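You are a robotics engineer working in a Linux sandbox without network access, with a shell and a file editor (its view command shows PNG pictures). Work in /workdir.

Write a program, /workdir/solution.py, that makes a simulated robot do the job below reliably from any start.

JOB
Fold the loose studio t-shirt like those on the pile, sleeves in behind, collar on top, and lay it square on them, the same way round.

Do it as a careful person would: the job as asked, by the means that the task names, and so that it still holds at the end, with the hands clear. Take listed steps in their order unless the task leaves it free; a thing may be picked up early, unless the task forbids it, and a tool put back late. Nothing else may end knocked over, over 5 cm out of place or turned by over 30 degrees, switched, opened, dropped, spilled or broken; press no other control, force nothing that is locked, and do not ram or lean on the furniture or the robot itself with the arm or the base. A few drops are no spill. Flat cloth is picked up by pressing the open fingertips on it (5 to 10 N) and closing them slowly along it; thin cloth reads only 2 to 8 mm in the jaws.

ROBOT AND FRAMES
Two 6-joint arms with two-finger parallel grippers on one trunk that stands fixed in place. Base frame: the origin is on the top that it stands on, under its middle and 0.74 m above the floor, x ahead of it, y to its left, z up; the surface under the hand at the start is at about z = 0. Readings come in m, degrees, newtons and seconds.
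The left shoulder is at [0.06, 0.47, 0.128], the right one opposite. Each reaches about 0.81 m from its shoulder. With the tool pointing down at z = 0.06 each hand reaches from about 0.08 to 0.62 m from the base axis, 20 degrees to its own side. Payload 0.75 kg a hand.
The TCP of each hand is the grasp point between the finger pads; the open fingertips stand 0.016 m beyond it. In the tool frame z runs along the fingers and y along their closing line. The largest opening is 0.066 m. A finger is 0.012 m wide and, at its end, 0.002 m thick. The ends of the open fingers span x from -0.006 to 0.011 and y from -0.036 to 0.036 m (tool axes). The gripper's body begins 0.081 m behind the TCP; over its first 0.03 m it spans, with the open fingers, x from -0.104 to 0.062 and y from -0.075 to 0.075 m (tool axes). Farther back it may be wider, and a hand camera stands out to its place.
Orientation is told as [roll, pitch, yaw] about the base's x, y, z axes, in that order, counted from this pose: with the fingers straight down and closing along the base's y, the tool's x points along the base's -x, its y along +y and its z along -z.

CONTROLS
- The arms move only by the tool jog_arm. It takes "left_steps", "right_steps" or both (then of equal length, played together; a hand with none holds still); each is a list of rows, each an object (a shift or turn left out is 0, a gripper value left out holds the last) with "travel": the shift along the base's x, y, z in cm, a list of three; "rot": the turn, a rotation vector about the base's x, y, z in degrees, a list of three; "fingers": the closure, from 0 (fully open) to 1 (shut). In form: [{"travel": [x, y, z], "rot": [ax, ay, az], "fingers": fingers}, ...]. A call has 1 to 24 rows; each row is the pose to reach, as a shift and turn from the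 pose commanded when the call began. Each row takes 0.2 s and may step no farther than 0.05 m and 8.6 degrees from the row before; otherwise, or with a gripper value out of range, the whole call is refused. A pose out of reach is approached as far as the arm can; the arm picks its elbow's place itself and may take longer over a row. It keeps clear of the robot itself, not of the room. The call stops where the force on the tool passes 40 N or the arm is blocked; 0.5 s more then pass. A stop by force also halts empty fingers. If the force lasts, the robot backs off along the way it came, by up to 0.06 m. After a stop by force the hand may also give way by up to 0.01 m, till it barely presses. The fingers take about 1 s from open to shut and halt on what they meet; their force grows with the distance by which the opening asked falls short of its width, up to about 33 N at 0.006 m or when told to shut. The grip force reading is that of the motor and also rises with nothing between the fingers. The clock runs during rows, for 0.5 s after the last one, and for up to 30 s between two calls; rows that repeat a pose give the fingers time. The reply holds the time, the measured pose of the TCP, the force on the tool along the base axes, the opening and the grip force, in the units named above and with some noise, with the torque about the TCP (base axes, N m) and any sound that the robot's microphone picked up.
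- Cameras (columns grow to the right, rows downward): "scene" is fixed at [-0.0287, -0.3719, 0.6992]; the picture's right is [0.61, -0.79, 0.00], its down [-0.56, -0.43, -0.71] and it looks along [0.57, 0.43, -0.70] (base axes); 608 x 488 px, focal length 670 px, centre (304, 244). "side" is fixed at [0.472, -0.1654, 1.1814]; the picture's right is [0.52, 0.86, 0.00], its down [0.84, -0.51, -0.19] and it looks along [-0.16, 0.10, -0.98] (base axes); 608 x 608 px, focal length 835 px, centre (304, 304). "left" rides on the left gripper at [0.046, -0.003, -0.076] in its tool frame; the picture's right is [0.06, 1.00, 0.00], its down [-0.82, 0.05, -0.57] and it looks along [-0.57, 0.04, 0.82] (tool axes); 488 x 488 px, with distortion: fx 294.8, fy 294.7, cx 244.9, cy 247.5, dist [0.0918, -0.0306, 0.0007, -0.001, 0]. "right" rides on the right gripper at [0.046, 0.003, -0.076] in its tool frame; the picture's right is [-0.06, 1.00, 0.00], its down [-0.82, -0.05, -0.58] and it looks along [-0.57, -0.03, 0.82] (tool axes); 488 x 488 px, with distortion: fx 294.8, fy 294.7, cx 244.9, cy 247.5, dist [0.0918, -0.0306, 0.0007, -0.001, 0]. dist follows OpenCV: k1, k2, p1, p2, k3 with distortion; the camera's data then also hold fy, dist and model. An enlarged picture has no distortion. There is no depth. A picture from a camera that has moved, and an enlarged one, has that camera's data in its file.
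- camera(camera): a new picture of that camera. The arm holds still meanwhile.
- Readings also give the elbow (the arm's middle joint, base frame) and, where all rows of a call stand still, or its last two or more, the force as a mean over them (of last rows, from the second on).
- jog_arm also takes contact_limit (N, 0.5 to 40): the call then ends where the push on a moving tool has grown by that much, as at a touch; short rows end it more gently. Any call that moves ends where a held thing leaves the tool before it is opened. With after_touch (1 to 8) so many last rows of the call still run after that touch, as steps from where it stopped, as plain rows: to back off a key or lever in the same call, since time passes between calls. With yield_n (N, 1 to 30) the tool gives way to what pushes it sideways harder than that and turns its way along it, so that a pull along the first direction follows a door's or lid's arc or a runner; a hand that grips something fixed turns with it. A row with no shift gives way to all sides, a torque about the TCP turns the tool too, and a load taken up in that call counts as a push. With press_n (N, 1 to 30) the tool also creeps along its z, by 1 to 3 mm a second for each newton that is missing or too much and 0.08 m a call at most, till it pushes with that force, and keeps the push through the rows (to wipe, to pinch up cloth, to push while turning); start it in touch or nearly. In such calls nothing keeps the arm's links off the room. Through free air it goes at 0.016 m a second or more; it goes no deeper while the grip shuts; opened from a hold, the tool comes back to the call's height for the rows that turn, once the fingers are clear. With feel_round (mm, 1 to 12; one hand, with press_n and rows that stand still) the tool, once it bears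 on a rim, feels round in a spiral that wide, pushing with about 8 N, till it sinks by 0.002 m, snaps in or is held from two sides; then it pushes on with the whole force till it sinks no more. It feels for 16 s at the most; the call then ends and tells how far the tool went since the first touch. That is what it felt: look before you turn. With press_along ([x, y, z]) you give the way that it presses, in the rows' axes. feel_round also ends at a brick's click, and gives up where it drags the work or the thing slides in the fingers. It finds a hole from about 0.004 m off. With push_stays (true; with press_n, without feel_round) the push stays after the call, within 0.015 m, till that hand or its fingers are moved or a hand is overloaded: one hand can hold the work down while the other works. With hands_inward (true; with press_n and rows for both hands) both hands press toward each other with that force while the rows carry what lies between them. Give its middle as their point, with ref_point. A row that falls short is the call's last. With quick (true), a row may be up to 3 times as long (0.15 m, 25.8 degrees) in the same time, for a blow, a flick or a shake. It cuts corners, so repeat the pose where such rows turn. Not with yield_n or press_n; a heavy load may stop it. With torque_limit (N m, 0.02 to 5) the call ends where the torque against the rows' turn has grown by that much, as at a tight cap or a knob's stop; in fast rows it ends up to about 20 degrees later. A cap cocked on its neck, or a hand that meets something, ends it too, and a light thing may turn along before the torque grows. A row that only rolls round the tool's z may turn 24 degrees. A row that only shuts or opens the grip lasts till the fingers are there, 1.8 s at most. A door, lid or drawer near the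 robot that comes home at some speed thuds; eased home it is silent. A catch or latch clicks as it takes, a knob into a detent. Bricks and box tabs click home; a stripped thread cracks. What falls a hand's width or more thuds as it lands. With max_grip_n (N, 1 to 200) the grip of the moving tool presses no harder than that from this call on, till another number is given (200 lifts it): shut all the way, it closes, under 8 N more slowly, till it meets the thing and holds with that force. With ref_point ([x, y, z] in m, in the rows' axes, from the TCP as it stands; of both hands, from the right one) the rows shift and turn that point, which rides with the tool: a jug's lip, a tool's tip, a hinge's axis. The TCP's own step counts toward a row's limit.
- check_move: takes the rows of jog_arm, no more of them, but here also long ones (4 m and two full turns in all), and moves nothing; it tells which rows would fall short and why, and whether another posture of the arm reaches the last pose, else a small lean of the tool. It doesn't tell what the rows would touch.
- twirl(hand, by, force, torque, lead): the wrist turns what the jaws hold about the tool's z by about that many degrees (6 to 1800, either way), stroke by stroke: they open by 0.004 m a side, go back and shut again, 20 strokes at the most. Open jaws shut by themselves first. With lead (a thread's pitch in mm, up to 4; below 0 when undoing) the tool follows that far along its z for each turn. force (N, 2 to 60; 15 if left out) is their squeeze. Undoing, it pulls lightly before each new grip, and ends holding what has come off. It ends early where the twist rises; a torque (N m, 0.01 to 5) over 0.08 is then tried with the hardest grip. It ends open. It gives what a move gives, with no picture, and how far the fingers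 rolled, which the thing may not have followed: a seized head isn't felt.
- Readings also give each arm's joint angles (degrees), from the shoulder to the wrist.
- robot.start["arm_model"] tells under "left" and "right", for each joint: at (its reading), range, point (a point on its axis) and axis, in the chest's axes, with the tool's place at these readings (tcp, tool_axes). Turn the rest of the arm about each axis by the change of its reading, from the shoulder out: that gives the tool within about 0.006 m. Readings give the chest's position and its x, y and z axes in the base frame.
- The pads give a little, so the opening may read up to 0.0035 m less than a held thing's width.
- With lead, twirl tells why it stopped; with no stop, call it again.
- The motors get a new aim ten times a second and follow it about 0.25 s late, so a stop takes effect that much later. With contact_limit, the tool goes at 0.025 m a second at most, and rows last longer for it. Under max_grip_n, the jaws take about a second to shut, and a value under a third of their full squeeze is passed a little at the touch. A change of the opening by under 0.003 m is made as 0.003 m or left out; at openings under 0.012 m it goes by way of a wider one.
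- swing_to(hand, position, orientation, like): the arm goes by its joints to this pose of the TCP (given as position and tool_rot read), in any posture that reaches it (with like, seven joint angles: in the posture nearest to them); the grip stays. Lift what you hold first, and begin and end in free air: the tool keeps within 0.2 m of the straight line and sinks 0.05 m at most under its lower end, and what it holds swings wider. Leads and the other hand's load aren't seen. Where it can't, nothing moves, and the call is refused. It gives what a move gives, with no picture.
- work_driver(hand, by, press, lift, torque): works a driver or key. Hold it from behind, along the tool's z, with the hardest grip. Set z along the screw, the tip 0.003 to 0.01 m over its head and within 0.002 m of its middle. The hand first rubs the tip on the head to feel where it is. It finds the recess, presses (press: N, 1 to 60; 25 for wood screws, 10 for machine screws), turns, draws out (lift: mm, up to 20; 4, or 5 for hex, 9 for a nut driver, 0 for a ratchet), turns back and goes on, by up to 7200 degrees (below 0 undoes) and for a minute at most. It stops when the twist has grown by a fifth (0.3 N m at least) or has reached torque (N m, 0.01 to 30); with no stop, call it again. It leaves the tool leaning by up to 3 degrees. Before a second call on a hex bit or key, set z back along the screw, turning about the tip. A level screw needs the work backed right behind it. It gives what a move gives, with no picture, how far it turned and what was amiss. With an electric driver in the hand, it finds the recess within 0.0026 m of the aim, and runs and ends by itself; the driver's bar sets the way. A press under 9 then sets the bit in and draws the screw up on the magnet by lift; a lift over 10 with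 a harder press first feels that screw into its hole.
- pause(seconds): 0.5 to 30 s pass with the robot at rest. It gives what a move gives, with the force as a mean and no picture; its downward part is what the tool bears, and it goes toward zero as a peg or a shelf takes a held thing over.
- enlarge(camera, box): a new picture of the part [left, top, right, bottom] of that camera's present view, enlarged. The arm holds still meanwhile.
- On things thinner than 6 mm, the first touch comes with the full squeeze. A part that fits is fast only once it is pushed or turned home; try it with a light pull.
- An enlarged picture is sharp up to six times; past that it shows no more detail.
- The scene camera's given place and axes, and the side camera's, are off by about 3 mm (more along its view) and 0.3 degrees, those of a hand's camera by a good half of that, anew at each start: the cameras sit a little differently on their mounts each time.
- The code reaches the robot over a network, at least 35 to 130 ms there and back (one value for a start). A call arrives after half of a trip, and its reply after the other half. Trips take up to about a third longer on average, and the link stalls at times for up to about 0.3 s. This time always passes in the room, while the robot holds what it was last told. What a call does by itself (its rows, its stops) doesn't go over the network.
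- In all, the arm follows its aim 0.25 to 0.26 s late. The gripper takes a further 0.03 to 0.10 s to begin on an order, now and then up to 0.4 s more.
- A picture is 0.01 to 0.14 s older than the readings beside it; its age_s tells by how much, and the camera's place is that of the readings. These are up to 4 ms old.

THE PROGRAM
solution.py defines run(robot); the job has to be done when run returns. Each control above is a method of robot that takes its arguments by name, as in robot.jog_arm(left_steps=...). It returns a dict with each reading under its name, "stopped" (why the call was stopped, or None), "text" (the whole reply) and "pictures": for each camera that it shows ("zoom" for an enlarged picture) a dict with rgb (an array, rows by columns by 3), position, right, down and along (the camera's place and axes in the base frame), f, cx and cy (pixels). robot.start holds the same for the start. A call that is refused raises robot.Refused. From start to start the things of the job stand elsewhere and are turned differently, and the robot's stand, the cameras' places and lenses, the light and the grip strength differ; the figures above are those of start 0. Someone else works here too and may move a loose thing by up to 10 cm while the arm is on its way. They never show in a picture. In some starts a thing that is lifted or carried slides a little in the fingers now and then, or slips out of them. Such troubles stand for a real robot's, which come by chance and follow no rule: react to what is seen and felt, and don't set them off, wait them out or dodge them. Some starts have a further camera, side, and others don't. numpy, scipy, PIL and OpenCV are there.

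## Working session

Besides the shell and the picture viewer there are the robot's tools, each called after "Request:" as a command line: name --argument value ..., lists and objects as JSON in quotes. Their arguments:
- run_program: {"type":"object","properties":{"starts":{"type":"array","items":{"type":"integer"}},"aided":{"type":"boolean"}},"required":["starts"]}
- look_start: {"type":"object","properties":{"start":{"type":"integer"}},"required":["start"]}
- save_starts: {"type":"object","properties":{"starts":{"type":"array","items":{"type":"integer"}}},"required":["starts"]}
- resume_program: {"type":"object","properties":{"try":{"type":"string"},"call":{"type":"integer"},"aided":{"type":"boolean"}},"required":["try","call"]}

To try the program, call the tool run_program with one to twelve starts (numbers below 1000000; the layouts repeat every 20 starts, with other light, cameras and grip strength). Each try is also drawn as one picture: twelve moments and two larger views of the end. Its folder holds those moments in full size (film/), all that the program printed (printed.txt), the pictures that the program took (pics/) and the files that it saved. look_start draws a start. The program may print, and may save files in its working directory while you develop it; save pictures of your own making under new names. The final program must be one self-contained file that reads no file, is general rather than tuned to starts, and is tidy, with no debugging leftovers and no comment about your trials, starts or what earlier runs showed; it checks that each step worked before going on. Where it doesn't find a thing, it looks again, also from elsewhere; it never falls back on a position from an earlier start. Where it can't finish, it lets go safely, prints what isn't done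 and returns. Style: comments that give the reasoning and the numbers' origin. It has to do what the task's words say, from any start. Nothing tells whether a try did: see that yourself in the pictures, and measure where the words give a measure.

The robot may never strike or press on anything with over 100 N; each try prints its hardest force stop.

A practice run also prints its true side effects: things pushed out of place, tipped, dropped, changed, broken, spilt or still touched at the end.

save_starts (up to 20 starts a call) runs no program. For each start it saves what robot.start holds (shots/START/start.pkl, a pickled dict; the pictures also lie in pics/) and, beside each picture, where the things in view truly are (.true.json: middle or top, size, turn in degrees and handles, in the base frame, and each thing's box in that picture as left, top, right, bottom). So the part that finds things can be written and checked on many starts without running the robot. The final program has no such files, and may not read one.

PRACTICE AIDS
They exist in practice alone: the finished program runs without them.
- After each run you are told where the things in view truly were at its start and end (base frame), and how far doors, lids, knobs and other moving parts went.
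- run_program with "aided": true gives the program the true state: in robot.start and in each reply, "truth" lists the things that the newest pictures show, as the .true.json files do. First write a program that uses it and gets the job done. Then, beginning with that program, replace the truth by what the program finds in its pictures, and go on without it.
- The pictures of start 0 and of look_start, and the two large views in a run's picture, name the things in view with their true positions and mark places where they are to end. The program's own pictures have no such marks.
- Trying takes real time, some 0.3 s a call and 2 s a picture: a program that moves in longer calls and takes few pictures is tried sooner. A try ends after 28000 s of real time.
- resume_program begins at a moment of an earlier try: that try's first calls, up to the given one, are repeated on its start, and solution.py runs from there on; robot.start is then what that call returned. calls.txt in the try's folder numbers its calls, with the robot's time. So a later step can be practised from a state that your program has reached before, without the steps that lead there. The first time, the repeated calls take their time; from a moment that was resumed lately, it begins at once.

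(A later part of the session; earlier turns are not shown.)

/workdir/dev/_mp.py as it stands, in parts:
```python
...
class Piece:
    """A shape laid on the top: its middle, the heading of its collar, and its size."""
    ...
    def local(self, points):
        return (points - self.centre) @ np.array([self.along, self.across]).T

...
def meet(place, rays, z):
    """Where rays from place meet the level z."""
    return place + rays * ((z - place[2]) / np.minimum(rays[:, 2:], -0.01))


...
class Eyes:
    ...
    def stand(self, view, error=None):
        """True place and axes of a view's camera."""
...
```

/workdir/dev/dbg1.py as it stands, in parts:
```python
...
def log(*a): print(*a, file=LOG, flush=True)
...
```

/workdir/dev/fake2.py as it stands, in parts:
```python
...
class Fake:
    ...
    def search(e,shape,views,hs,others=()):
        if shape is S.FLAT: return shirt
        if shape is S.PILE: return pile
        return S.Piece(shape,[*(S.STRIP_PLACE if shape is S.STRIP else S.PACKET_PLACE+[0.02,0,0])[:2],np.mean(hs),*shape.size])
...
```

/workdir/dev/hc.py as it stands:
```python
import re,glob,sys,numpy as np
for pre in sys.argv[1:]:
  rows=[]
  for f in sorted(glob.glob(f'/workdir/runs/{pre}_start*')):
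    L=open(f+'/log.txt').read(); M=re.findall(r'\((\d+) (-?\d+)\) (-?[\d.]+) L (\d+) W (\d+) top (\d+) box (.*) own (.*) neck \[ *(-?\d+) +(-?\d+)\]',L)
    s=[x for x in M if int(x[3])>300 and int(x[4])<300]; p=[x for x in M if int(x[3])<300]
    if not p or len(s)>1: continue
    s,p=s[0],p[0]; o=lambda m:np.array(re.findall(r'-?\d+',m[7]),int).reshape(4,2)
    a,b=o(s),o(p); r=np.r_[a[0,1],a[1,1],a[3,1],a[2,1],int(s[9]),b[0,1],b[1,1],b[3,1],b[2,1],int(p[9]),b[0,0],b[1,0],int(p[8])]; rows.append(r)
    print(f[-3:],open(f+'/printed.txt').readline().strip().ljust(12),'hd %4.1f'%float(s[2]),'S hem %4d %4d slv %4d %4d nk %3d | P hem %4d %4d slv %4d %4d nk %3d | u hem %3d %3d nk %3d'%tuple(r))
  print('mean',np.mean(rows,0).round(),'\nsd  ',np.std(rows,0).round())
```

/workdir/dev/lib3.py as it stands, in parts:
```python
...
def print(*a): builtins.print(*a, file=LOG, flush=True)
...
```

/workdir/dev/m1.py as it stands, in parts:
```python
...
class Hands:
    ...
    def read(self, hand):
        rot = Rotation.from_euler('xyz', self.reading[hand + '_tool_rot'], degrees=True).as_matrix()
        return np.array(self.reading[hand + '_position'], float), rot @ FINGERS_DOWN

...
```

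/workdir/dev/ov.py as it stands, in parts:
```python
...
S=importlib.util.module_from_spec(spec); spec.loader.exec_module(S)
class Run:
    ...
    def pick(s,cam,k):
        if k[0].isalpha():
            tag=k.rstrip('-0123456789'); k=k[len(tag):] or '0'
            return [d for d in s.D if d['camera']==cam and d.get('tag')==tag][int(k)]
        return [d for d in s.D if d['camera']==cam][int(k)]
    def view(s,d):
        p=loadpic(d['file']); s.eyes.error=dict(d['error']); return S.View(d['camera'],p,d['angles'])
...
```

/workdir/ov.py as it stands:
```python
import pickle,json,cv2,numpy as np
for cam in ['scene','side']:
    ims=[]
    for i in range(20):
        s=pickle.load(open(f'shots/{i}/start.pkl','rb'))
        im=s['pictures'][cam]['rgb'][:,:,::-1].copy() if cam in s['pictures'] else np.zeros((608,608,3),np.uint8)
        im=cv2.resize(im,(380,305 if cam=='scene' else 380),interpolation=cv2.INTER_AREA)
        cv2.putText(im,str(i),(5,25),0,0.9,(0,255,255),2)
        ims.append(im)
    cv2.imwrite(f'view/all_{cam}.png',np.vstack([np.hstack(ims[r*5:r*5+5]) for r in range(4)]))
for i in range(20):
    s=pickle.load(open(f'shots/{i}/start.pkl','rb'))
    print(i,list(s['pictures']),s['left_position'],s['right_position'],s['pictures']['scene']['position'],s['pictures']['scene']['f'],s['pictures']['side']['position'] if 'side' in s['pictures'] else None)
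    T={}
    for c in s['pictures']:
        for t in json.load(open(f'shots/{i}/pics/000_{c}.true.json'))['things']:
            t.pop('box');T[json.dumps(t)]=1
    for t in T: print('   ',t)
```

Request:
run_program --starts '[320,340,327,347,332,352,333,321,323,330,331,338]' --aided true

```text
start 320: the program ran to its end; ended at 124 s after 80 calls; force stops 0; side effects: none; picture: runs/025_start320/film.png
truly, at the start (base frame, m): blue studio t-shirt middle [0.431, -0.164, 0.002], its own corners (two of the hem, then the upper outer ends) [[0.192, -0.079, 0.002], [0.279, -0.367, 0.002], [0.595, -0.355, 0.003], [0.462, 0.086, 0.003]], the middle of its top edge [0.604, -0.112, 0.002], 100% lying open; folded blue t-shirt middle [0.231, 0.238, 0.03], turned -111.0 degrees; folded blue t-shirt middle [0.231, 0.229, 0.01], turned -114.0 degrees
truly, at the end (base frame, m): blue studio t-shirt middle [0.22, 0.225, 0.053], its own corners (two of the hem, then the upper outer ends) [[0.301, 0.267, 0.042], [0.294, 0.171, 0.046], [0.294, 0.216, 0.054], [0.228, 0.163, 0.057]], the middle of its top edge [0.304, 0.19, 0.044], 28% lying open; folded blue t-shirt middle [0.231, 0.238, 0.03], turned -111.0 degrees; folded blue t-shirt middle [0.231, 0.229, 0.01], turned -114.0 degrees
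A
pinch 0.0025 0.0037
S 384 145
pinch 0.0065 0.008
P 188 167
pinch 0.0088
true [-92  62][-84 -82][  75 -122][79 60] neck [ 85 -19] top [72] pile [0 0]

start 340: the program ran to its end; ended at 131 s after 80 calls; force stops 0; side effects: none; picture: runs/025_start340/film.png
truly, at the start (base frame, m): blue studio t-shirt middle [0.431, -0.164, 0.002], its own corners (two of the hem, then the upper outer ends) [[0.192, -0.079, 0.002], [0.279, -0.367, 0.002], [0.595, -0.355, 0.003], [0.462, 0.086, 0.003]], the middle of its top edge [0.604, -0.112, 0.002], 100% lying open; folded blue t-shirt middle [0.231, 0.238, 0.03], turned -111.0 degrees; folded blue t-shirt middle [0.231, 0.229, 0.01], turned -114.0 degrees
truly, at the end (base frame, m): blue studio t-shirt middle [0.228, 0.247, 0.053], its own corners (two of the hem, then the upper outer ends) [[0.313, 0.264, 0.042], [0.286, 0.19, 0.044], [0.299, 0.27, 0.056], [0.256, 0.184, 0.06]], the middle of its top edge [0.327, 0.209, 0.042], 28% lying open; folded blue t-shirt middle [0.231, 0.238, 0.03], turned -111.0 degrees; folded blue t-shirt middle [0.231, 0.229, 0.01], turned -114.0 degrees
B
pinch 0.0032 0.004
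S 378 139
pinch 0.0086 0.008
P 202 166
pinch 0.009
true [-96  81][-100  -68][102 -65][81 91] neck [100   7] top [71] pile [0 0]

start 327: the program ran to its end; ended at 120 s after 80 calls; force stops 0; side effects: none; picture: runs/025_start327/film.png
truly, at the start (base frame, m): blue studio t-shirt middle [0.412, -0.194, 0.002], its own corners (two of the hem, then the upper outer ends) [[0.19, -0.07, 0.002], [0.227, -0.369, 0.002], [0.54, -0.41, 0.003], [0.483, 0.046, 0.003]], the middle of its top edge [0.591, -0.172, 0.002], 100% lying open; folded blue t-shirt middle [0.419, 0.239, 0.03], turned -92.0 degrees; folded blue t-shirt middle [0.425, 0.232, 0.01], turned -95.0 degrees
truly, at the end (base frame, m): blue studio t-shirt middle [0.41, 0.235, 0.051], its own corners (two of the hem, then the upper outer ends) [[0.503, 0.342, 0.038], [0.482, 0.2, 0.048], [0.469, 0.249, 0.045], [0.425, 0.174, 0.054]], the middle of its top edge [0.512, 0.227, 0.042], 31% lying open; folded blue t-shirt middle [0.419, 0.239, 0.03], turned -92.0 degrees; folded blue t-shirt middle [0.425, 0.232, 0.01], turned -95.0 degrees
A
pinch 0.0036 0.0039
S 383 148
pinch 0.0062 0.0052
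P 191 180
pinch 0.0088
true [-84  76][-105  -70][  68 -112][ 80 106] neck [93 -9] top [71] pile [0 0]

start 347: the program ran to its end; ended at 131 s after 80 calls; force stops 0; side effects: none; picture: runs/025_start347/film.png
truly, at the start (base frame, m): blue studio t-shirt middle [0.412, -0.194, 0.002], its own corners (two of the hem, then the upper outer ends) [[0.19, -0.07, 0.002], [0.227, -0.369, 0.002], [0.54, -0.41, 0.003], [0.483, 0.046, 0.003]], the middle of its top edge [0.591, -0.172, 0.002], 100% lying open; folded blue t-shirt middle [0.419, 0.239, 0.03], turned -92.0 degrees; folded blue t-shirt middle [0.425, 0.232, 0.01], turned -95.0 degrees
truly, at the end (base frame, m): blue studio t-shirt middle [0.402, 0.233, 0.051], its own corners (two of the hem, then the upper outer ends) [[0.504, 0.317, 0.05], [0.477, 0.202, 0.051], [0.446, 0.258, 0.046], [0.405, 0.162, 0.052]], the middle of its top edge [0.505, 0.214, 0.042], 30% lying open; folded blue t-shirt middle [0.419, 0.239, 0.03], turned -92.0 degrees; folded blue t-shirt middle [0.425, 0.232, 0.01], turned -95.0 degrees
B
pinch 0.0032 0.0042
S 384 147
pinch 0.008 0.0059
P 194 172
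NOTE 98.3 stopped in row 8 (left hand): the held thing left the tool; the commanded pose i []
pinch 0.0084
true [-82  82][-118  -66][  60 -112][ 72 101] neck [ 87 -22] top [67] pile [0 0]

start 332: the program ran to its end; ended at 129 s after 78 calls; force stops 0; side effects: none; picture: runs/025_start332/film.png
truly, at the start (base frame, m): blue studio t-shirt middle [0.37, -0.194, 0.002], its own corners (two of the hem, then the upper outer ends) [[0.149, -0.068, 0.002], [0.183, -0.368, 0.002], [0.496, -0.411, 0.003], [0.444, 0.046, 0.003]], the middle of its top edge [0.549, -0.174, 0.002], 100% lying open; folded blue t-shirt middle [0.264, 0.213, 0.03], turned -59.0 degrees; folded blue t-shirt middle [0.271, 0.21, 0.01], turned -62.0 degrees
truly, at the end (base frame, m): blue studio t-shirt middle [0.264, 0.208, 0.052], its own corners (two of the hem, then the upper outer ends) [[0.295, 0.318, 0.042], [0.347, 0.201, 0.045], [0.298, 0.248, 0.046], [0.325, 0.213, 0.055]], the middle of its top edge [0.342, 0.279, 0.042], 31% lying open; folded blue t-shirt middle [0.264, 0.213, 0.03], turned -59.0 degrees; folded blue t-shirt middle [0.271, 0.21, 0.01], turned -62.0 degrees
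A
pinch 0.0034 0.004
S 378 152
pinch 0.0061 0.0076
P 188 181
pinch 0.0079
true [78 98][-82  75][-86 -83][ 90 -90] neck [101  16] top [77] pile [0 0]

start 352: the program ran to its end; ended at 121 s after 78 calls; force stops 0; side effects: none; picture: runs/025_start352/film.png
truly, at the start (base frame, m): blue studio t-shirt middle [0.37, -0.194, 0.002], its own corners (two of the hem, then the upper outer ends) [[0.149, -0.068, 0.002], [0.183, -0.368, 0.002], [0.496, -0.411, 0.003], [0.444, 0.046, 0.003]], the middle of its top edge [0.549, -0.174, 0.002], 100% lying open; folded blue t-shirt middle [0.264, 0.213, 0.03], turned -59.0 degrees; folded blue t-shirt middle [0.271, 0.21, 0.01], turned -62.0 degrees
truly, at the end (base frame, m): blue studio t-shirt middle [0.259, 0.209, 0.053], its own corners (two of the hem, then the upper outer ends) [[0.255, 0.315, 0.043], [0.349, 0.208, 0.046], [0.279, 0.254, 0.046], [0.321, 0.216, 0.054]], the middle of its top edge [0.349, 0.261, 0.042], 30% lying open; folded blue t-shirt middle [0.264, 0.213, 0.03], turned -59.0 degrees; folded blue t-shirt middle [0.271, 0.21, 0.01], turned -62.0 degrees
B
pinch 0.0039 0.0036
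S 378 154
pinch 0.0068 0.0068
P 190 175
pinch 0.0081
true [88 81][-90  77][-96 -79][ 82 -96] neck [98 -3] top [74] pile [0 0]

start 333: the program ran to its end; ended at 124 s after 80 calls; force stops 0; side effects: none; picture: runs/025_start333/film.png
truly, at the start (base frame, m): blue studio t-shirt middle [0.398, -0.153, 0.002], its own corners (two of the hem, then the upper outer ends) [[0.187, -0.01, 0.002], [0.199, -0.311, 0.002], [0.507, -0.379, 0.003], [0.49, 0.081, 0.003]], the middle of its top edge [0.578, -0.146, 0.002], 100% lying open; folded blue t-shirt middle [0.223, 0.242, 0.03], turned -113.0 degrees; folded blue t-shirt middle [0.222, 0.233, 0.01], turned -116.0 degrees
truly, at the end (base frame, m): blue studio t-shirt middle [0.216, 0.251, 0.053], its own corners (two of the hem, then the upper outer ends) [[0.292, 0.243, 0.042], [0.285, 0.179, 0.048], [0.263, 0.299, 0.056], [0.222, 0.184, 0.054]], the middle of its top edge [0.305, 0.219, 0.045], 27% lying open; folded blue t-shirt middle [0.223, 0.242, 0.03], turned -113.0 degrees; folded blue t-shirt middle [0.222, 0.233, 0.01], turned -116.0 degrees
A
pinch 0.0038 0.0036
S 385 149
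pinch 0.0064 0.0086
P 190 163
pinch 0.0084
true [-93  78][-100  -66][ 66 -96][81 85] neck [84 11] top [71] pile [0 0]

start 321: the program ran to its end; ended at 124 s after 80 calls; force stops 0; side effects: none; picture: runs/025_start321/film.png
truly, at the start (base frame, m): blue studio t-shirt middle [0.427, -0.1, 0.002], its own corners (two of the hem, then the upper outer ends) [[0.212, 0.036, 0.002], [0.233, -0.264, 0.003], [0.544, -0.322, 0.003], [0.512, 0.137, 0.003]], the middle of its top edge [0.607, -0.087, 0.002], 100% lying open; folded blue t-shirt middle [0.249, 0.219, 0.03], turned -107.0 degrees; folded blue t-shirt middle [0.249, 0.21, 0.01], turned -110.0 degrees
truly, at the end (base frame, m): blue studio t-shirt middle [0.239, 0.216, 0.052], its own corners (two of the hem, then the upper outer ends) [[0.321, 0.23, 0.042], [0.293, 0.145, 0.047], [0.309, 0.23, 0.059], [0.256, 0.154, 0.059]], the middle of its top edge [0.337, 0.205, 0.043], 29% lying open; folded blue t-shirt middle [0.249, 0.219, 0.03], turned -107.0 degrees; folded blue t-shirt middle [0.249, 0.21, 0.01], turned -110.0 degrees
B
pinch 0.0041 0.0038
S 381 147
pinch 0.007 0.0084
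P 195 175
pinch 0.0077
true [-83  80][-98 -74][ 83 -94][86 77] neck [88 12] top [74] pile [0 0]

start 323: the program ran to its end; ended at 124 s after 78 calls; force stops 0; side effects: none; picture: runs/025_start323/film.png
truly, at the start (base frame, m): blue studio t-shirt middle [0.431, -0.099, 0.002], its own corners (two of the hem, then the upper outer ends) [[0.215, 0.037, 0.002], [0.237, -0.264, 0.002], [0.548, -0.321, 0.003], [0.515, 0.138, 0.003]], the middle of its top edge [0.61, -0.085, 0.002], 100% lying open; folded blue t-shirt middle [0.255, 0.233, 0.03], turned -102.0 degrees; folded blue t-shirt middle [0.257, 0.225, 0.01], turned -104.0 degrees
truly, at the end (base frame, m): blue studio t-shirt middle [0.242, 0.227, 0.055], its own corners (two of the hem, then the upper outer ends) [[0.326, 0.25, 0.042], [0.32, 0.184, 0.046], [0.303, 0.255, 0.056], [0.261, 0.197, 0.058]], the middle of its top edge [0.34, 0.217, 0.044], 25% lying open; folded blue t-shirt middle [0.255, 0.233, 0.03], turned -102.0 degrees; folded blue t-shirt middle [0.257, 0.225, 0.01], turned -104.0 degrees
A
pinch 0.0041 0.0033
S 385 131
pinch 0.0078 0.0074
P 196 155
pinch 0.0096
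true [-99  63][-99 -75][ 90 -69][80 67] neck [86  2] top [82] pile [0 0]

start 330: the program ran to its end; ended at 125 s after 80 calls; force stops 0; side effects: none; picture: runs/025_start330/film.png
truly, at the start (base frame, m): blue studio t-shirt middle [0.42, -0.146, 0.002], its own corners (two of the hem, then the upper outer ends) [[0.193, -0.032, 0.002], [0.242, -0.328, 0.002], [0.557, -0.357, 0.003], [0.481, 0.097, 0.003]], the middle of its top edge [0.597, -0.116, 0.002], 100% lying open; folded blue t-shirt middle [0.24, 0.257, 0.03], turned -55.0 degrees; folded blue t-shirt middle [0.247, 0.251, 0.01], turned -58.0 degrees
truly, at the end (base frame, m): blue studio t-shirt middle [0.235, 0.252, 0.053], its own corners (two of the hem, then the upper outer ends) [[0.28, 0.365, 0.045], [0.338, 0.287, 0.045], [0.2, 0.32, 0.047], [0.274, 0.232, 0.053]], the middle of its top edge [0.31, 0.311, 0.046], 26% lying open; folded blue t-shirt middle [0.24, 0.257, 0.03], turned -55.0 degrees; folded blue t-shirt middle [0.247, 0.251, 0.01], turned -58.0 degrees
B
pinch 0.0033 0.0032
S 390 136
pinch 0.0062 0.0072
P 188 158
pinch 0.0087
true [87 83][-85  60][-86 -77][ 85 -88] neck [88  4] top [79] pile [0 0]

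start 331: the program ran to its end; ended at 116 s after 80 calls; force stops 0; side effects: none; picture: runs/025_start331/film.png
truly, at the start (base frame, m): blue studio t-shirt middle [0.427, -0.15, 0.002], its own corners (two of the hem, then the upper outer ends) [[0.212, -0.014, 0.002], [0.233, -0.314, 0.003], [0.544, -0.372, 0.003], [0.512, 0.087, 0.003]], the middle of its top edge [0.607, -0.137, 0.002], 100% lying open; folded blue t-shirt middle [0.325, 0.23, 0.03], turned -65.0 degrees; folded blue t-shirt middle [0.332, 0.229, 0.01], turned -67.0 degrees
truly, at the end (base frame, m): blue studio t-shirt middle [0.315, 0.225, 0.054], its own corners (two of the hem, then the upper outer ends) [[0.374, 0.31, 0.05], [0.407, 0.221, 0.045], [0.337, 0.27, 0.058], [0.367, 0.186, 0.055]], the middle of its top edge [0.411, 0.266, 0.042], 26% lying open; folded blue t-shirt middle [0.325, 0.23, 0.03], turned -65.0 degrees; folded blue t-shirt middle [0.332, 0.229, 0.01], turned -67.0 degrees
A
pinch 0.0035 0.0046
S 385 145
pinch 0.007 0.0063
P 188 164
pinch 0.0112
true [89 70][-87  78][-105  -69][ 62 -92] neck [93 -4] top [84] pile [0 0]

start 338: the program ran to its end; ended at 111 s after 78 calls; force stops 0; side effects: none; picture: runs/025_start338/film.png
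truly, at the start (base frame, m): blue studio t-shirt middle [0.457, -0.147, 0.002], its own corners (two of the hem, then the upper outer ends) [[0.243, -0.009, 0.002], [0.262, -0.31, 0.002], [0.572, -0.37, 0.003], [0.543, 0.089, 0.003]], the middle of its top edge [0.637, -0.135, 0.002], 100% lying open; folded blue t-shirt middle [0.277, 0.237, 0.03], turned -95.0 degrees; folded blue t-shirt middle [0.282, 0.23, 0.01], turned -97.0 degrees
truly, at the end (base frame, m): blue studio t-shirt middle [0.268, 0.229, 0.052], its own corners (two of the hem, then the upper outer ends) [[0.347, 0.281, 0.042], [0.328, 0.172, 0.047], [0.338, 0.263, 0.055], [0.323, 0.194, 0.062]], the middle of its top edge [0.371, 0.22, 0.042], 30% lying open; folded blue t-shirt middle [0.277, 0.237, 0.03], turned -95.0 degrees; folded blue t-shirt middle [0.282, 0.23, 0.01], turned -97.0 degrees
B
pinch 0.004 0.0036
S 376 140
pinch 0.0063 0.0059
P 192 168
pinch 0.0083
true [82 86][-93  64][-105  -80][100 -81] neck [95 -9] top [71] pile [0 0]
```

```bash
cd /workdir/dev; python3 hc.py 025; python3 st.py 025 2>/dev/null | cut -c1-4,18-; python3 ov.py 025 320,327,332,333,323,331,340,347,352,321,330,338 0.15 right:packet-1:0.34,-0.05,0.02 left:-1:P 2>/dev/null
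```

```text
320 A            hd -1.3 S hem   36   -5 slv  -54   71 nk  -9 | P hem   72   -6 slv  -61   31 nk  -1 | u hem  77  80 nk  94
321 B            hd -3.0 S hem   17   -4 slv  -59   60 nk   6 | P hem   39  -45 slv  -56   30 nk  15 | u hem  85  64 nk  95
323 A            hd -3.1 S hem    4   18 slv  -25   76 nk   2 | P hem   39  -25 slv  -29   38 nk   9 | u hem  81  75 nk  89
327 A            hd -3.8 S hem   32   -4 slv  -62   56 nk  11 | P hem  100  -14 slv  -65   22 nk   8 | u hem  72  67 nk  96
330 B            hd -0.1 S hem   12   -6 slv  -57   69 nk -23 | P hem   56  -32 slv  -50   75 nk  -7 | u hem  98  92 nk  84
331 A            hd -1.2 S hem    9   -7 slv  -62   58 nk  -6 | P hem   63  -33 slv  -59   34 nk   5 | u hem  78  71 nk  95
332 A            hd -0.9 S hem   75  -16 slv  -75   57 nk  -6 | P hem   65  -49 slv  -40   15 nk   6 | u hem  92  67 nk 102
333 A            hd -4.1 S hem   19   -9 slv  -62   70 nk  -2 | P hem   67  -27 slv  -59   64 nk   7 | u hem  92  82 nk  89
338 B            hd -1.5 S hem   30    5 slv  -66   68 nk -12 | P hem   41  -45 slv  -46   24 nk -10 | u hem  75  45 nk 103
340 B            hd  0.2 S hem   37    7 slv  -53   77 nk  -4 | P hem   42  -32 slv  -51   42 nk  -1 | u hem  74  60 nk  98
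347 B            hd -3.0 S hem   35   -1 slv  -60   57 nk  10 | P hem  101  -10 slv  -69   34 nk   2 | u hem  73  65 nk  92
352 B            hd -1.8 S hem   41  -18 slv  -69   61 nk   0 | P hem   97  -43 slv  -31   24 nk  -4 | u hem  73  81 nk 105
mean [ 29.  -3. -59.  65.  -3.  65. -30. -51.  36.   2.  81.  71.  95.] 
sd   [18.  9. 12.  7.  9. 23. 14. 12. 17.  7.  8. 12.  6.]
320   S 70/-79 68/-80 62/-77 nk  -9 top 25 | P L188 74/-78 80/-85 86/-90 nk 94  -1 hem 77 80 top 40 | F -112..87 -118..80
321   S 76/-72 74/-77 74/-72 nk   6 top 25 | P L195 83/-84 86/-90 88/-86 nk 95  15 hem 85 64 top 37 | F -107..94 -108..86
323   S 63/-69 61/-74 60/-68 nk   2 top 28 | P L196 73/-74 74/-80 78/-78 nk 89   9 hem 81 75 top 44 | F -109..98 -92..75
327   S 74/-77 69/-81 71/-79 nk  11 top 25 | P L191 75/-88 89/-90 100/-94 nk 96   8 hem 72 67 top 41 | F -106..108 -117..98
330   S 64/-75 61/-76 59/-74 nk -23 top 26 | P L188 73/-76 81/-78 83/-79 nk 84  -7 hem 98 92 top 41 | F -109..110 -81..94
331   S 70/-73 68/-83 69/-71 nk  -6 top 32 | P L188 79/-78 80/-78 88/-85 nk 95   5 hem 78 71 top 43 | F -103..101 -85..89
332   S 90/-82 70/-83 71/-79 nk  -6 top 22 | P L188 84/-82 88/-89 96/-92 nk 102   6 hem 92 67 top 43 | F -110..94 -90..107
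333   S 75/-81 68/-81 66/-74 nk  -2 top 25 | P L190 79/-79 81/-82 85/-79 nk 89   7 hem 92 82 top 40 | F -107..101 -96..98
338   S 69/-72 69/-78 66/-71 nk -12 top 26 | P L192 78/-81 83/-86 86/-81 nk 103 -10 hem 75 45 top 41 | F -109..101 -98..93
340   S 75/-70 63/-78 68/-72 nk  -4 top 25 | P L202 78/-81 81/-85 84/-81 nk 98  -1 hem 74 60 top 37 | F -104..120 -93..98
347   S 74/-74 70/-79 73/-76 nk  10 top 25 | P L194 77/-83 92/-85 97/-89 nk 92   2 hem 73 65 top 38 | F -112..108 -115..97
352   S 76/-81 71/-84 72/-76 nk   0 top 26 | P L190 82/-83 87/-84 100/-90 nk 105  -4 hem 73 81 top 41 | F -109..91 -86..99
```

View /workdir/view/m.png

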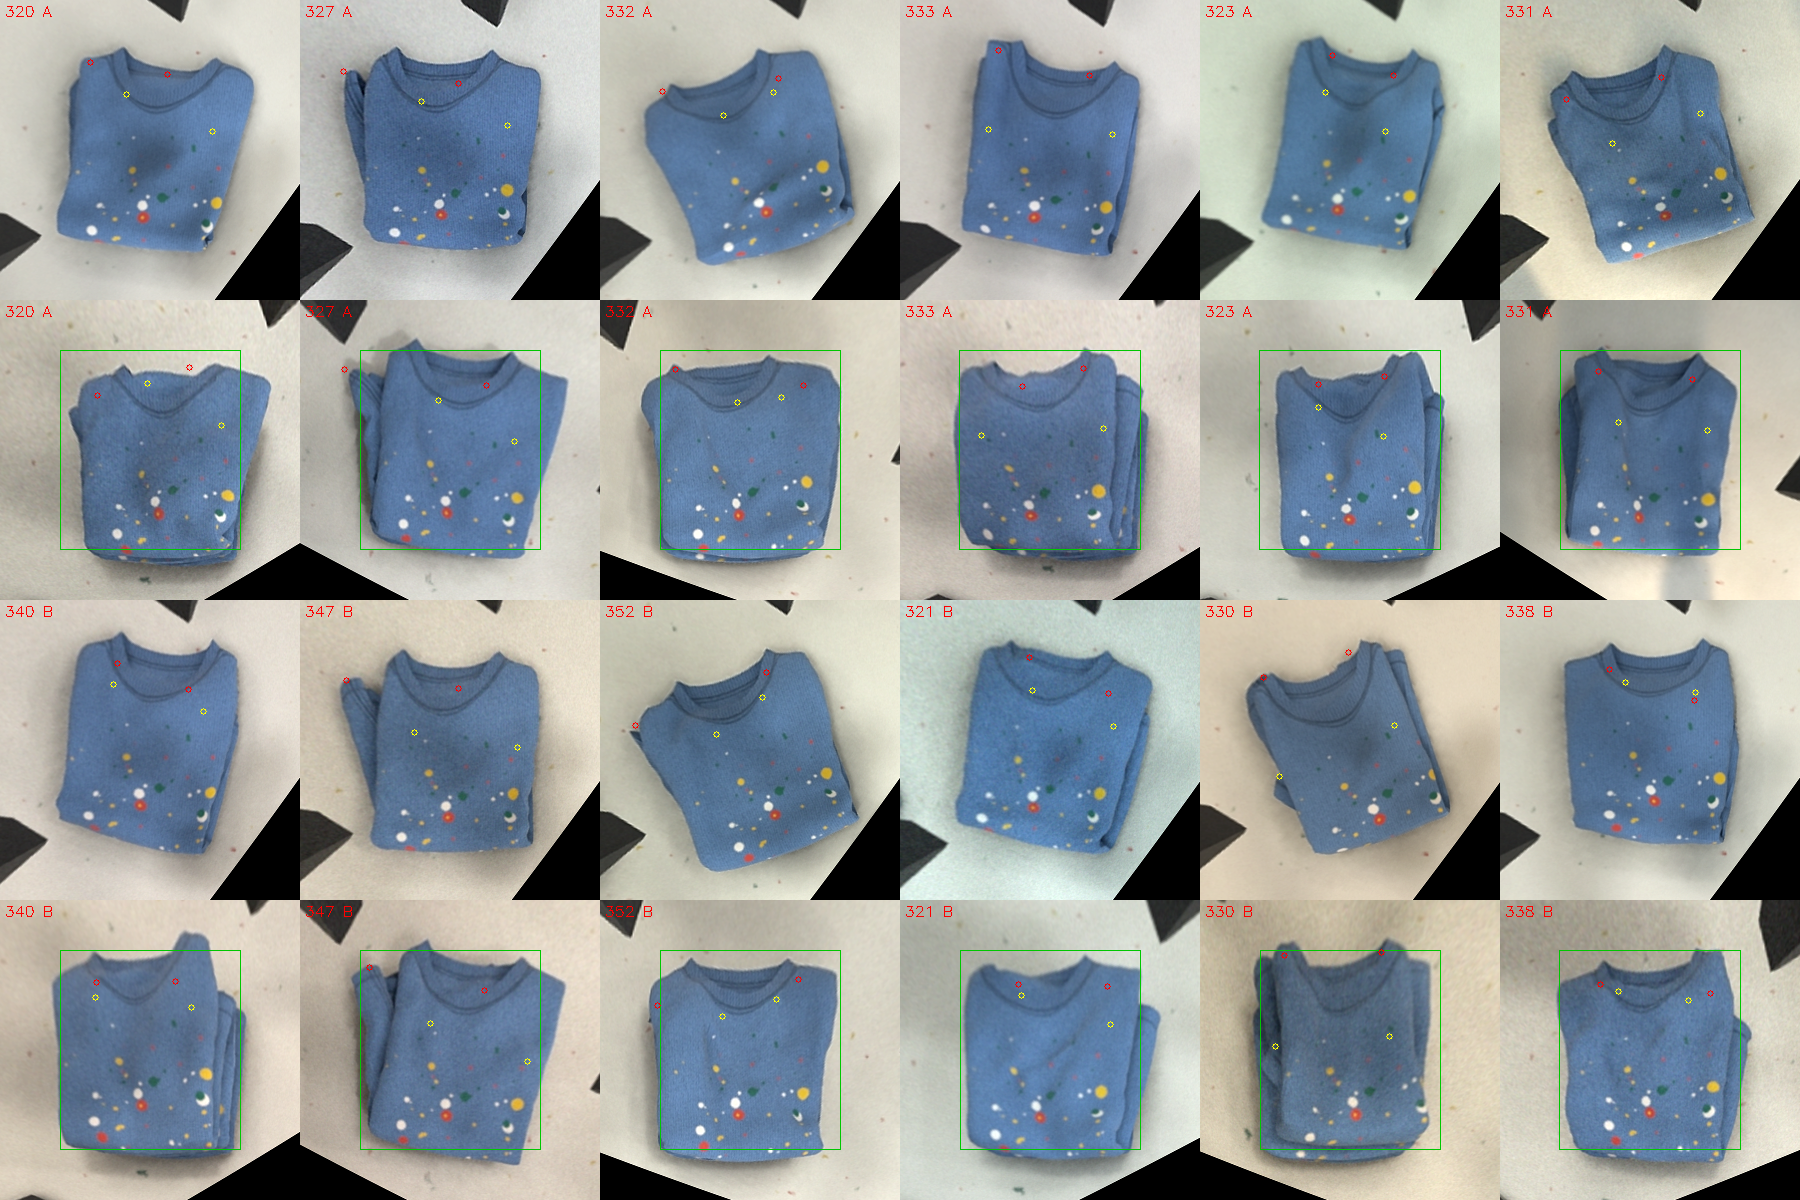

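```bash
cd /workdir/dev; cat > pe.py <<'E'
import re,glob,sys,numpy as np
def parse(t):
    m=re.search(r'box (.*) own (.*) neck \[ *(-?\d+) +(-?\d+)\]',t); o=lambda s:np.array(re.findall(r'-?\d+',s),int).reshape(4,2)
    b=o(m[1]); rear=b[b[:,0]<0]; rear=rear[np.argsort(-rear[:,1])]; front=b[b[:,0]>0]; front=front[np.argsort(-front[:,1])]
    return rear,front,np.array([int(m[3]),int(m[4])])
def pose(t):
    r,f,n=parse(t); c=r.mean(0); return np.r_[(c+n)/2,np.degrees(np.arctan2(*(n-c)[::-1])),np.degrees(np.arctan2(r[1,0]-r[0,0],r[0,1]-r[1,1])),n[0]-c[0],r[0,1]-r[1,1],f[0,1]-f[-1,1]]
R=[]
for pre in sys.argv[1:]:
  for f in sorted(glob.glob(f'/workdir/runs/{pre}_start*')):
    L=open(f+'/log.txt').read().split('\n')
    try:
        k=[i for i,l in enumerate(L) if l.startswith('P ')][-1]; a=pose(L[k+1]); pl=[l for l in L if l.startswith('pile (')][-1]
        e=np.array(re.findall(r'-?[\d.]+',pl.split('err')[1]),float); hd=float(pl.split(')')[1].split()[0])
        b=pose([l for l in L if 'in true pile frame' in l][-1]); pr=pose([l for l in L if l.startswith('probe hand')][-1])
    except IndexError: continue
    d=b[:4]-a[:4]-np.r_[e,e[2]]; R.append(np.r_[hd,a[:4],e,d,b[:4]])
    print(f[-3:],'%2d %4.0f'%(int(f.split('start')[-1])%20,hd),'| pk %3.0f %3.0f %3.0f %3.0f'%tuple(a[:4]),'| pile %3.0f %3.0f %3.0f'%tuple(e),'| mech %3.0f %3.0f %3.0f %3.0f'%tuple(d),'| end %3.0f %3.0f %3.0f %3.0f'%tuple(b[:4]),'| dL,dW %3.0f %3.0f %3.0f'%tuple(b[4:]-a[4:]), '| w %3.0f %3.0f'%tuple(b[5:]))
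print(np.mean(R,0).round(1),np.std(R,0).round(1),sep='\n')
E
python3 pe.py 024 025
```

```text
301  1  -18 | pk   0  -3   5   4 | pile  -5  -4  -1 | mech   6   5  -4  -6 | end   1  -2   0  -3 | dL,dW  -2   9  -7 | w 155 178
302  2  -21 | pk   6  -5   4   4 | pile  -8  -2   0 | mech   2   6  -2  -7 | end  -0  -1   2  -2 | dL,dW   2   7   3 | w 152 188
303  3  -12 | pk   2 -11   2   3 | pile   0   1   0 | mech   0  -0  -7  -6 | end   2 -10  -5  -3 | dL,dW   3  -3   4 | w 146 195
304  4   20 | pk   5  -8  -3  -1 | pile  -6   6  -0 | mech   1  -2   1   1 | end   0  -4  -3   0 | dL,dW  -4   8  -2 | w 160 188
306  6    7 | pk   6   2   4  -1 | pile   9   4  -2 | mech   0   4  -1  -1 | end  15  10   1  -4 | dL,dW   0  -2  13 | w 166 192
307  7   -2 | pk   7  -6  -2  -2 | pile   0  -1  -0 | mech  -0   1  -8  -9 | end   7  -6 -11 -11 | dL,dW   3 -15  -4 | w 143 193
310 10   35 | pk   4 -13  -3   0 | pile  -9   2  -0 | mech   7   4  -1  -1 | end   2  -6  -4  -1 | dL,dW  -2   2  29 | w 157 185
312 12   30 | pk   8   1   6  -1 | pile  -8   6  -1 | mech   1  -1  -5  -5 | end   1   6  -0  -6 | dL,dW   6   2  -3 | w 161 169
313 13  -24 | pk   1  -8  -1  -1 | pile  -6  -3  -1 | mech  -5   0  -9 -10 | end -10 -11 -11 -11 | dL,dW  -2  -6 -57 | w 149 152
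315 15  -27 | pk   0  -2   3   0 | pile  -5   0  -0 | mech   3   0  -1  -1 | end  -2  -2   1  -1 | dL,dW   0  11   0 | w 155 197
316 16   22 | pk   8  -4   5   0 | pile  -2   6   0 | mech   2   4  -6  -7 | end   9   5  -1  -7 | dL,dW   5   0  -3 | w 161 187
320  0  -22 | pk   4  -4   2   5 | pile  -3  -5  -1 | mech  -3  -6  -4  -1 | end  -2 -14  -3   3 | dL,dW  -6   2  17 | w 144 182
321  1  -17 | pk   2   5   6   0 | pile  -8   1  -0 | mech   5   2  -3  -6 | end  -1   8   3  -6 | dL,dW  -8   8   0 | w 154 171
323  3  -12 | pk  -3   0   5   2 | pile  -4  -2   0 | mech   0  -0  -3  -2 | end  -6  -2   2   0 | dL,dW   2   4  -3 | w 138 136
327  7   -3 | pk   4  -0   5  -0 | pile   2  -3  -1 | mech  -7   0  -8  -7 | end  -1  -3  -4  -8 | dL,dW   4   0  28 | w 146 218
330 10   35 | pk  -2  -9   1  -3 | pile  -1  10   0 | mech   5  -3   2   2 | end   1  -2   4  -0 | dL,dW   0   4   8 | w 137 171
331 11   25 | pk   1  -0   3  -1 | pile  -1   2   0 | mech  -1  -1  -6  -6 | end  -2   0  -3  -7 | dL,dW   0  -1  -4 | w 147 162
332 12   30 | pk  12   0   4  -1 | pile  -8   5  -0 | mech   5   1   3  -0 | end   8   6   6  -1 | dL,dW   4   3   8 | w 158 188
333 13  -23 | pk  -1   3   3   0 | pile  -6   2  -0 | mech   1   4  -1  -2 | end  -6   8   2  -3 | dL,dW   0   1  20 | w 144 181
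338 18   -5 | pk  10  -8  -1  -9 | pile  -9   4   0 | mech  -3  -4   0   3 | end  -2  -8  -0  -5 | dL,dW   8  -9  -3 | w 144 167
340  0  -22 | pk   2  -2   0  -4 | pile  -2  -1  -1 | mech   1   9   0   3 | end   1   7   0  -2 | dL,dW   6   3  -2 | w 149 156
347  7   -2 | pk   0  -1   2  -2 | pile   2  -2  -0 | mech  -9  -4 -11 -12 | end  -6  -7  -9 -14 | dL,dW   4  -9  19 | w 148 213
352 12   30 | pk  12  -8   2   1 | pile  -9   6  -1 | mech  -0   0  -2  -3 | end   2  -2  -1  -2 | dL,dW   4   0  -8 | w 156 177
[ 1.2  3.9 -3.6  2.3 -0.2 -3.8  1.4 -0.3  0.4  0.8 -3.3 -3.6  0.5 -1.3
 -1.4 -4.1]
[21.8  4.2  4.6  2.7  2.8  4.4  3.9  0.5  3.9  3.5  3.7  4.   5.4  6.6
  4.3  4. ]
```

```bash
cd /workdir/dev; cat > fe.py <<'E'
# overhang seen from the left hand (pile frame as the program knew it) against the true corners
from ov import *
import re
from pe import parse
for pre in sys.argv[1:]:
  for f in sorted(glob.glob(f'/workdir/runs/{pre}_start*')):
    st=f.split('start')[-1]; L=open(f+'/log.txt').read().split('\n')
    if not any(l.startswith('placed') for l in L): continue
    R=Run(pre,st); m=re.findall(r'-?[\d.]+',[l for l in L if l.startswith('pile (')][-1]); pile=S.Piece(S.PILE,[int(m[0])/1000,int(m[1])/1000,float(m[2]),int(m[3])/1000,int(m[4])/1000])
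    d=R.pick('left','inspect-1'); v=R.view(d); pl,fr=R.eyes.stand(v)
    Q=[pile.local(S.meet(pl,v.edge@fr.T,z)) for z in (0.01,0.06)]; Q=np.where(np.abs(Q[0])<np.abs(Q[1]),Q[0],Q[1])*1000; Q=Q[(abs(Q)<150).all(1)]
    g=lambda k,s:int(s*np.max(s*Q[k,1])) if k.any() else 0
    r,fr_,n=parse([l for l in L if 'in true pile frame' in l][-1])
    print(st,'cam %4d %4d'%tuple(1000*pile.local(pl)),'seen front %4d %4d rear %4d %4d u %4d %4d'%(g(Q[:,0]>10,1),g(Q[:,0]>10,-1),g(Q[:,0]<-30,1),g(Q[:,0]<-30,-1),Q[:,0].min(),Q[:,0].max()),'| true front %4d %4d rear %4d %4d'%(fr_[0,1],fr_[-1,1],r[0,1],r[1,1]),'|',[l for l in L if l.startswith('placed')][-1][7:22])
E
sed -i 's/^R=\[\]$/R=[]\nif __name__!="__main__": ARGS=[]\nelse: ARGS=sys.argv[1:]/; s/^for pre in sys.argv\[1:\]:/for pre in ARGS:/; s/^print(np.mean(R,0)/if R: print(np.mean(R,0)/' pe.py; python3 fe.py 024 025 2>/dev/null
```

```text
301 cam -196  -92 seen front   79 -101 rear   74  -84 u  -93   95 | true front   75 -103 rear   75  -80 | [-1 -6] 1 L W [
302 cam -163 -217 seen front   95  -88 rear   80  -78 u  -98   94 | true front   96  -92 rear   71  -81 | [-11 -11] -2 L 
303 cam -229  -92 seen front   80 -112 rear   74  -85 u  -90   93 | true front   82 -113 rear   71  -75 | [-11  -8] 0 L W
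304 cam -182  101 seen front  100  -91 rear   82  -75 u  -84   96 | true front   94  -94 rear   80  -80 | [-10   1] 4 L W
306 cam -309  148 seen front   81  -97 rear   61  -76 u  -97   79 | true front   93  -99 rear   92  -74 | [ -5 -12] 1 L W
307 cam -129   78 seen front   95  -97 rear   84  -71 u  -95  102 | true front   90 -103 rear   82  -61 | [ 1 -6] -5 L W 
310 cam -247  111 seen front   88  -91 rear   80  -77 u  -97   89 | true front   83 -102 rear   78  -79 | [-17   4] 0 L W
312 cam -200   83 seen front   93  -86 rear   87  -74 u  -91   97 | true front   81  -88 rear   87  -74 | [-12  -3] 1 L W
313 cam -236 -137 seen front   73 -102 rear   82  -80 u  -86   92 | true front   37 -115 rear   81  -68 | [-10 -13] -9 L 
315 cam  -90 -199 seen front  101  -92 rear   87  -82 u  -97   92 | true front  103  -94 rear   74  -81 | [ 5 -4] -1 L W 
316 cam -212  -16 seen front   87  -98 rear   88  -73 u  -82  102 | true front   87 -100 rear   88  -73 | [-8  2] -1 L W 
320 cam -241 -131 seen front   78 -110 rear   66  -78 u  -92   79 | true front   60 -122 rear   62  -82 | [-15 -10] 5 L W
321 cam -192  -92 seen front   80 -109 rear   78  -87 u  -88   95 | true front   77  -94 rear   80  -74 | [-7 -7] 1 L W [
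323 cam -228  -95 seen front   71  -90 rear   68  -81 u  -91   92 | true front   67  -69 rear   63  -75 | [-11  -6] 3 L W
327 cam -136   76 seen front  102 -108 rear   80  -81 u -105   99 | true front  106 -112 rear   76  -70 | [-14  -7] -11 L
330 cam -253  106 seen front   80  -85 rear   76  -82 u  -89   99 | true front   83  -88 rear   60  -77 | [-5  2] 2 L W [
331 cam -118   92 seen front   86  -83 rear   81  -67 u -100   97 | true front   70  -92 rear   78  -69 | [-10   3] -2 L 
332 cam -194   77 seen front  102  -90 rear   83  -80 u  -91   95 | true front   98  -90 rear   75  -83 | [-6 -3] 6 L W [
333 cam -239 -144 seen front   87  -93 rear   83  -83 u  -83   96 | true front   85  -96 rear   78  -66 | [-8  5] 0 L W [
338 cam -201  -71 seen front   84 -101 rear   77  -90 u  -90  101 | true front   86  -81 rear   64  -80 | [-18  -2] -1 L 
340 cam -234 -133 seen front   93  -86 rear   87  -77 u  -86  110 | true front   91  -65 rear   81  -68 | [-13   3] 4 L W
347 cam -133   77 seen front   98 -108 rear   82  -81 u -112   99 | true front  101 -112 rear   82  -66 | [-17 -14] -9 L 
352 cam -194   84 seen front   94  -86 rear   86  -76 u  -89   91 | true front   81  -96 rear   77  -79 | [-9  2] 1 L W [
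```

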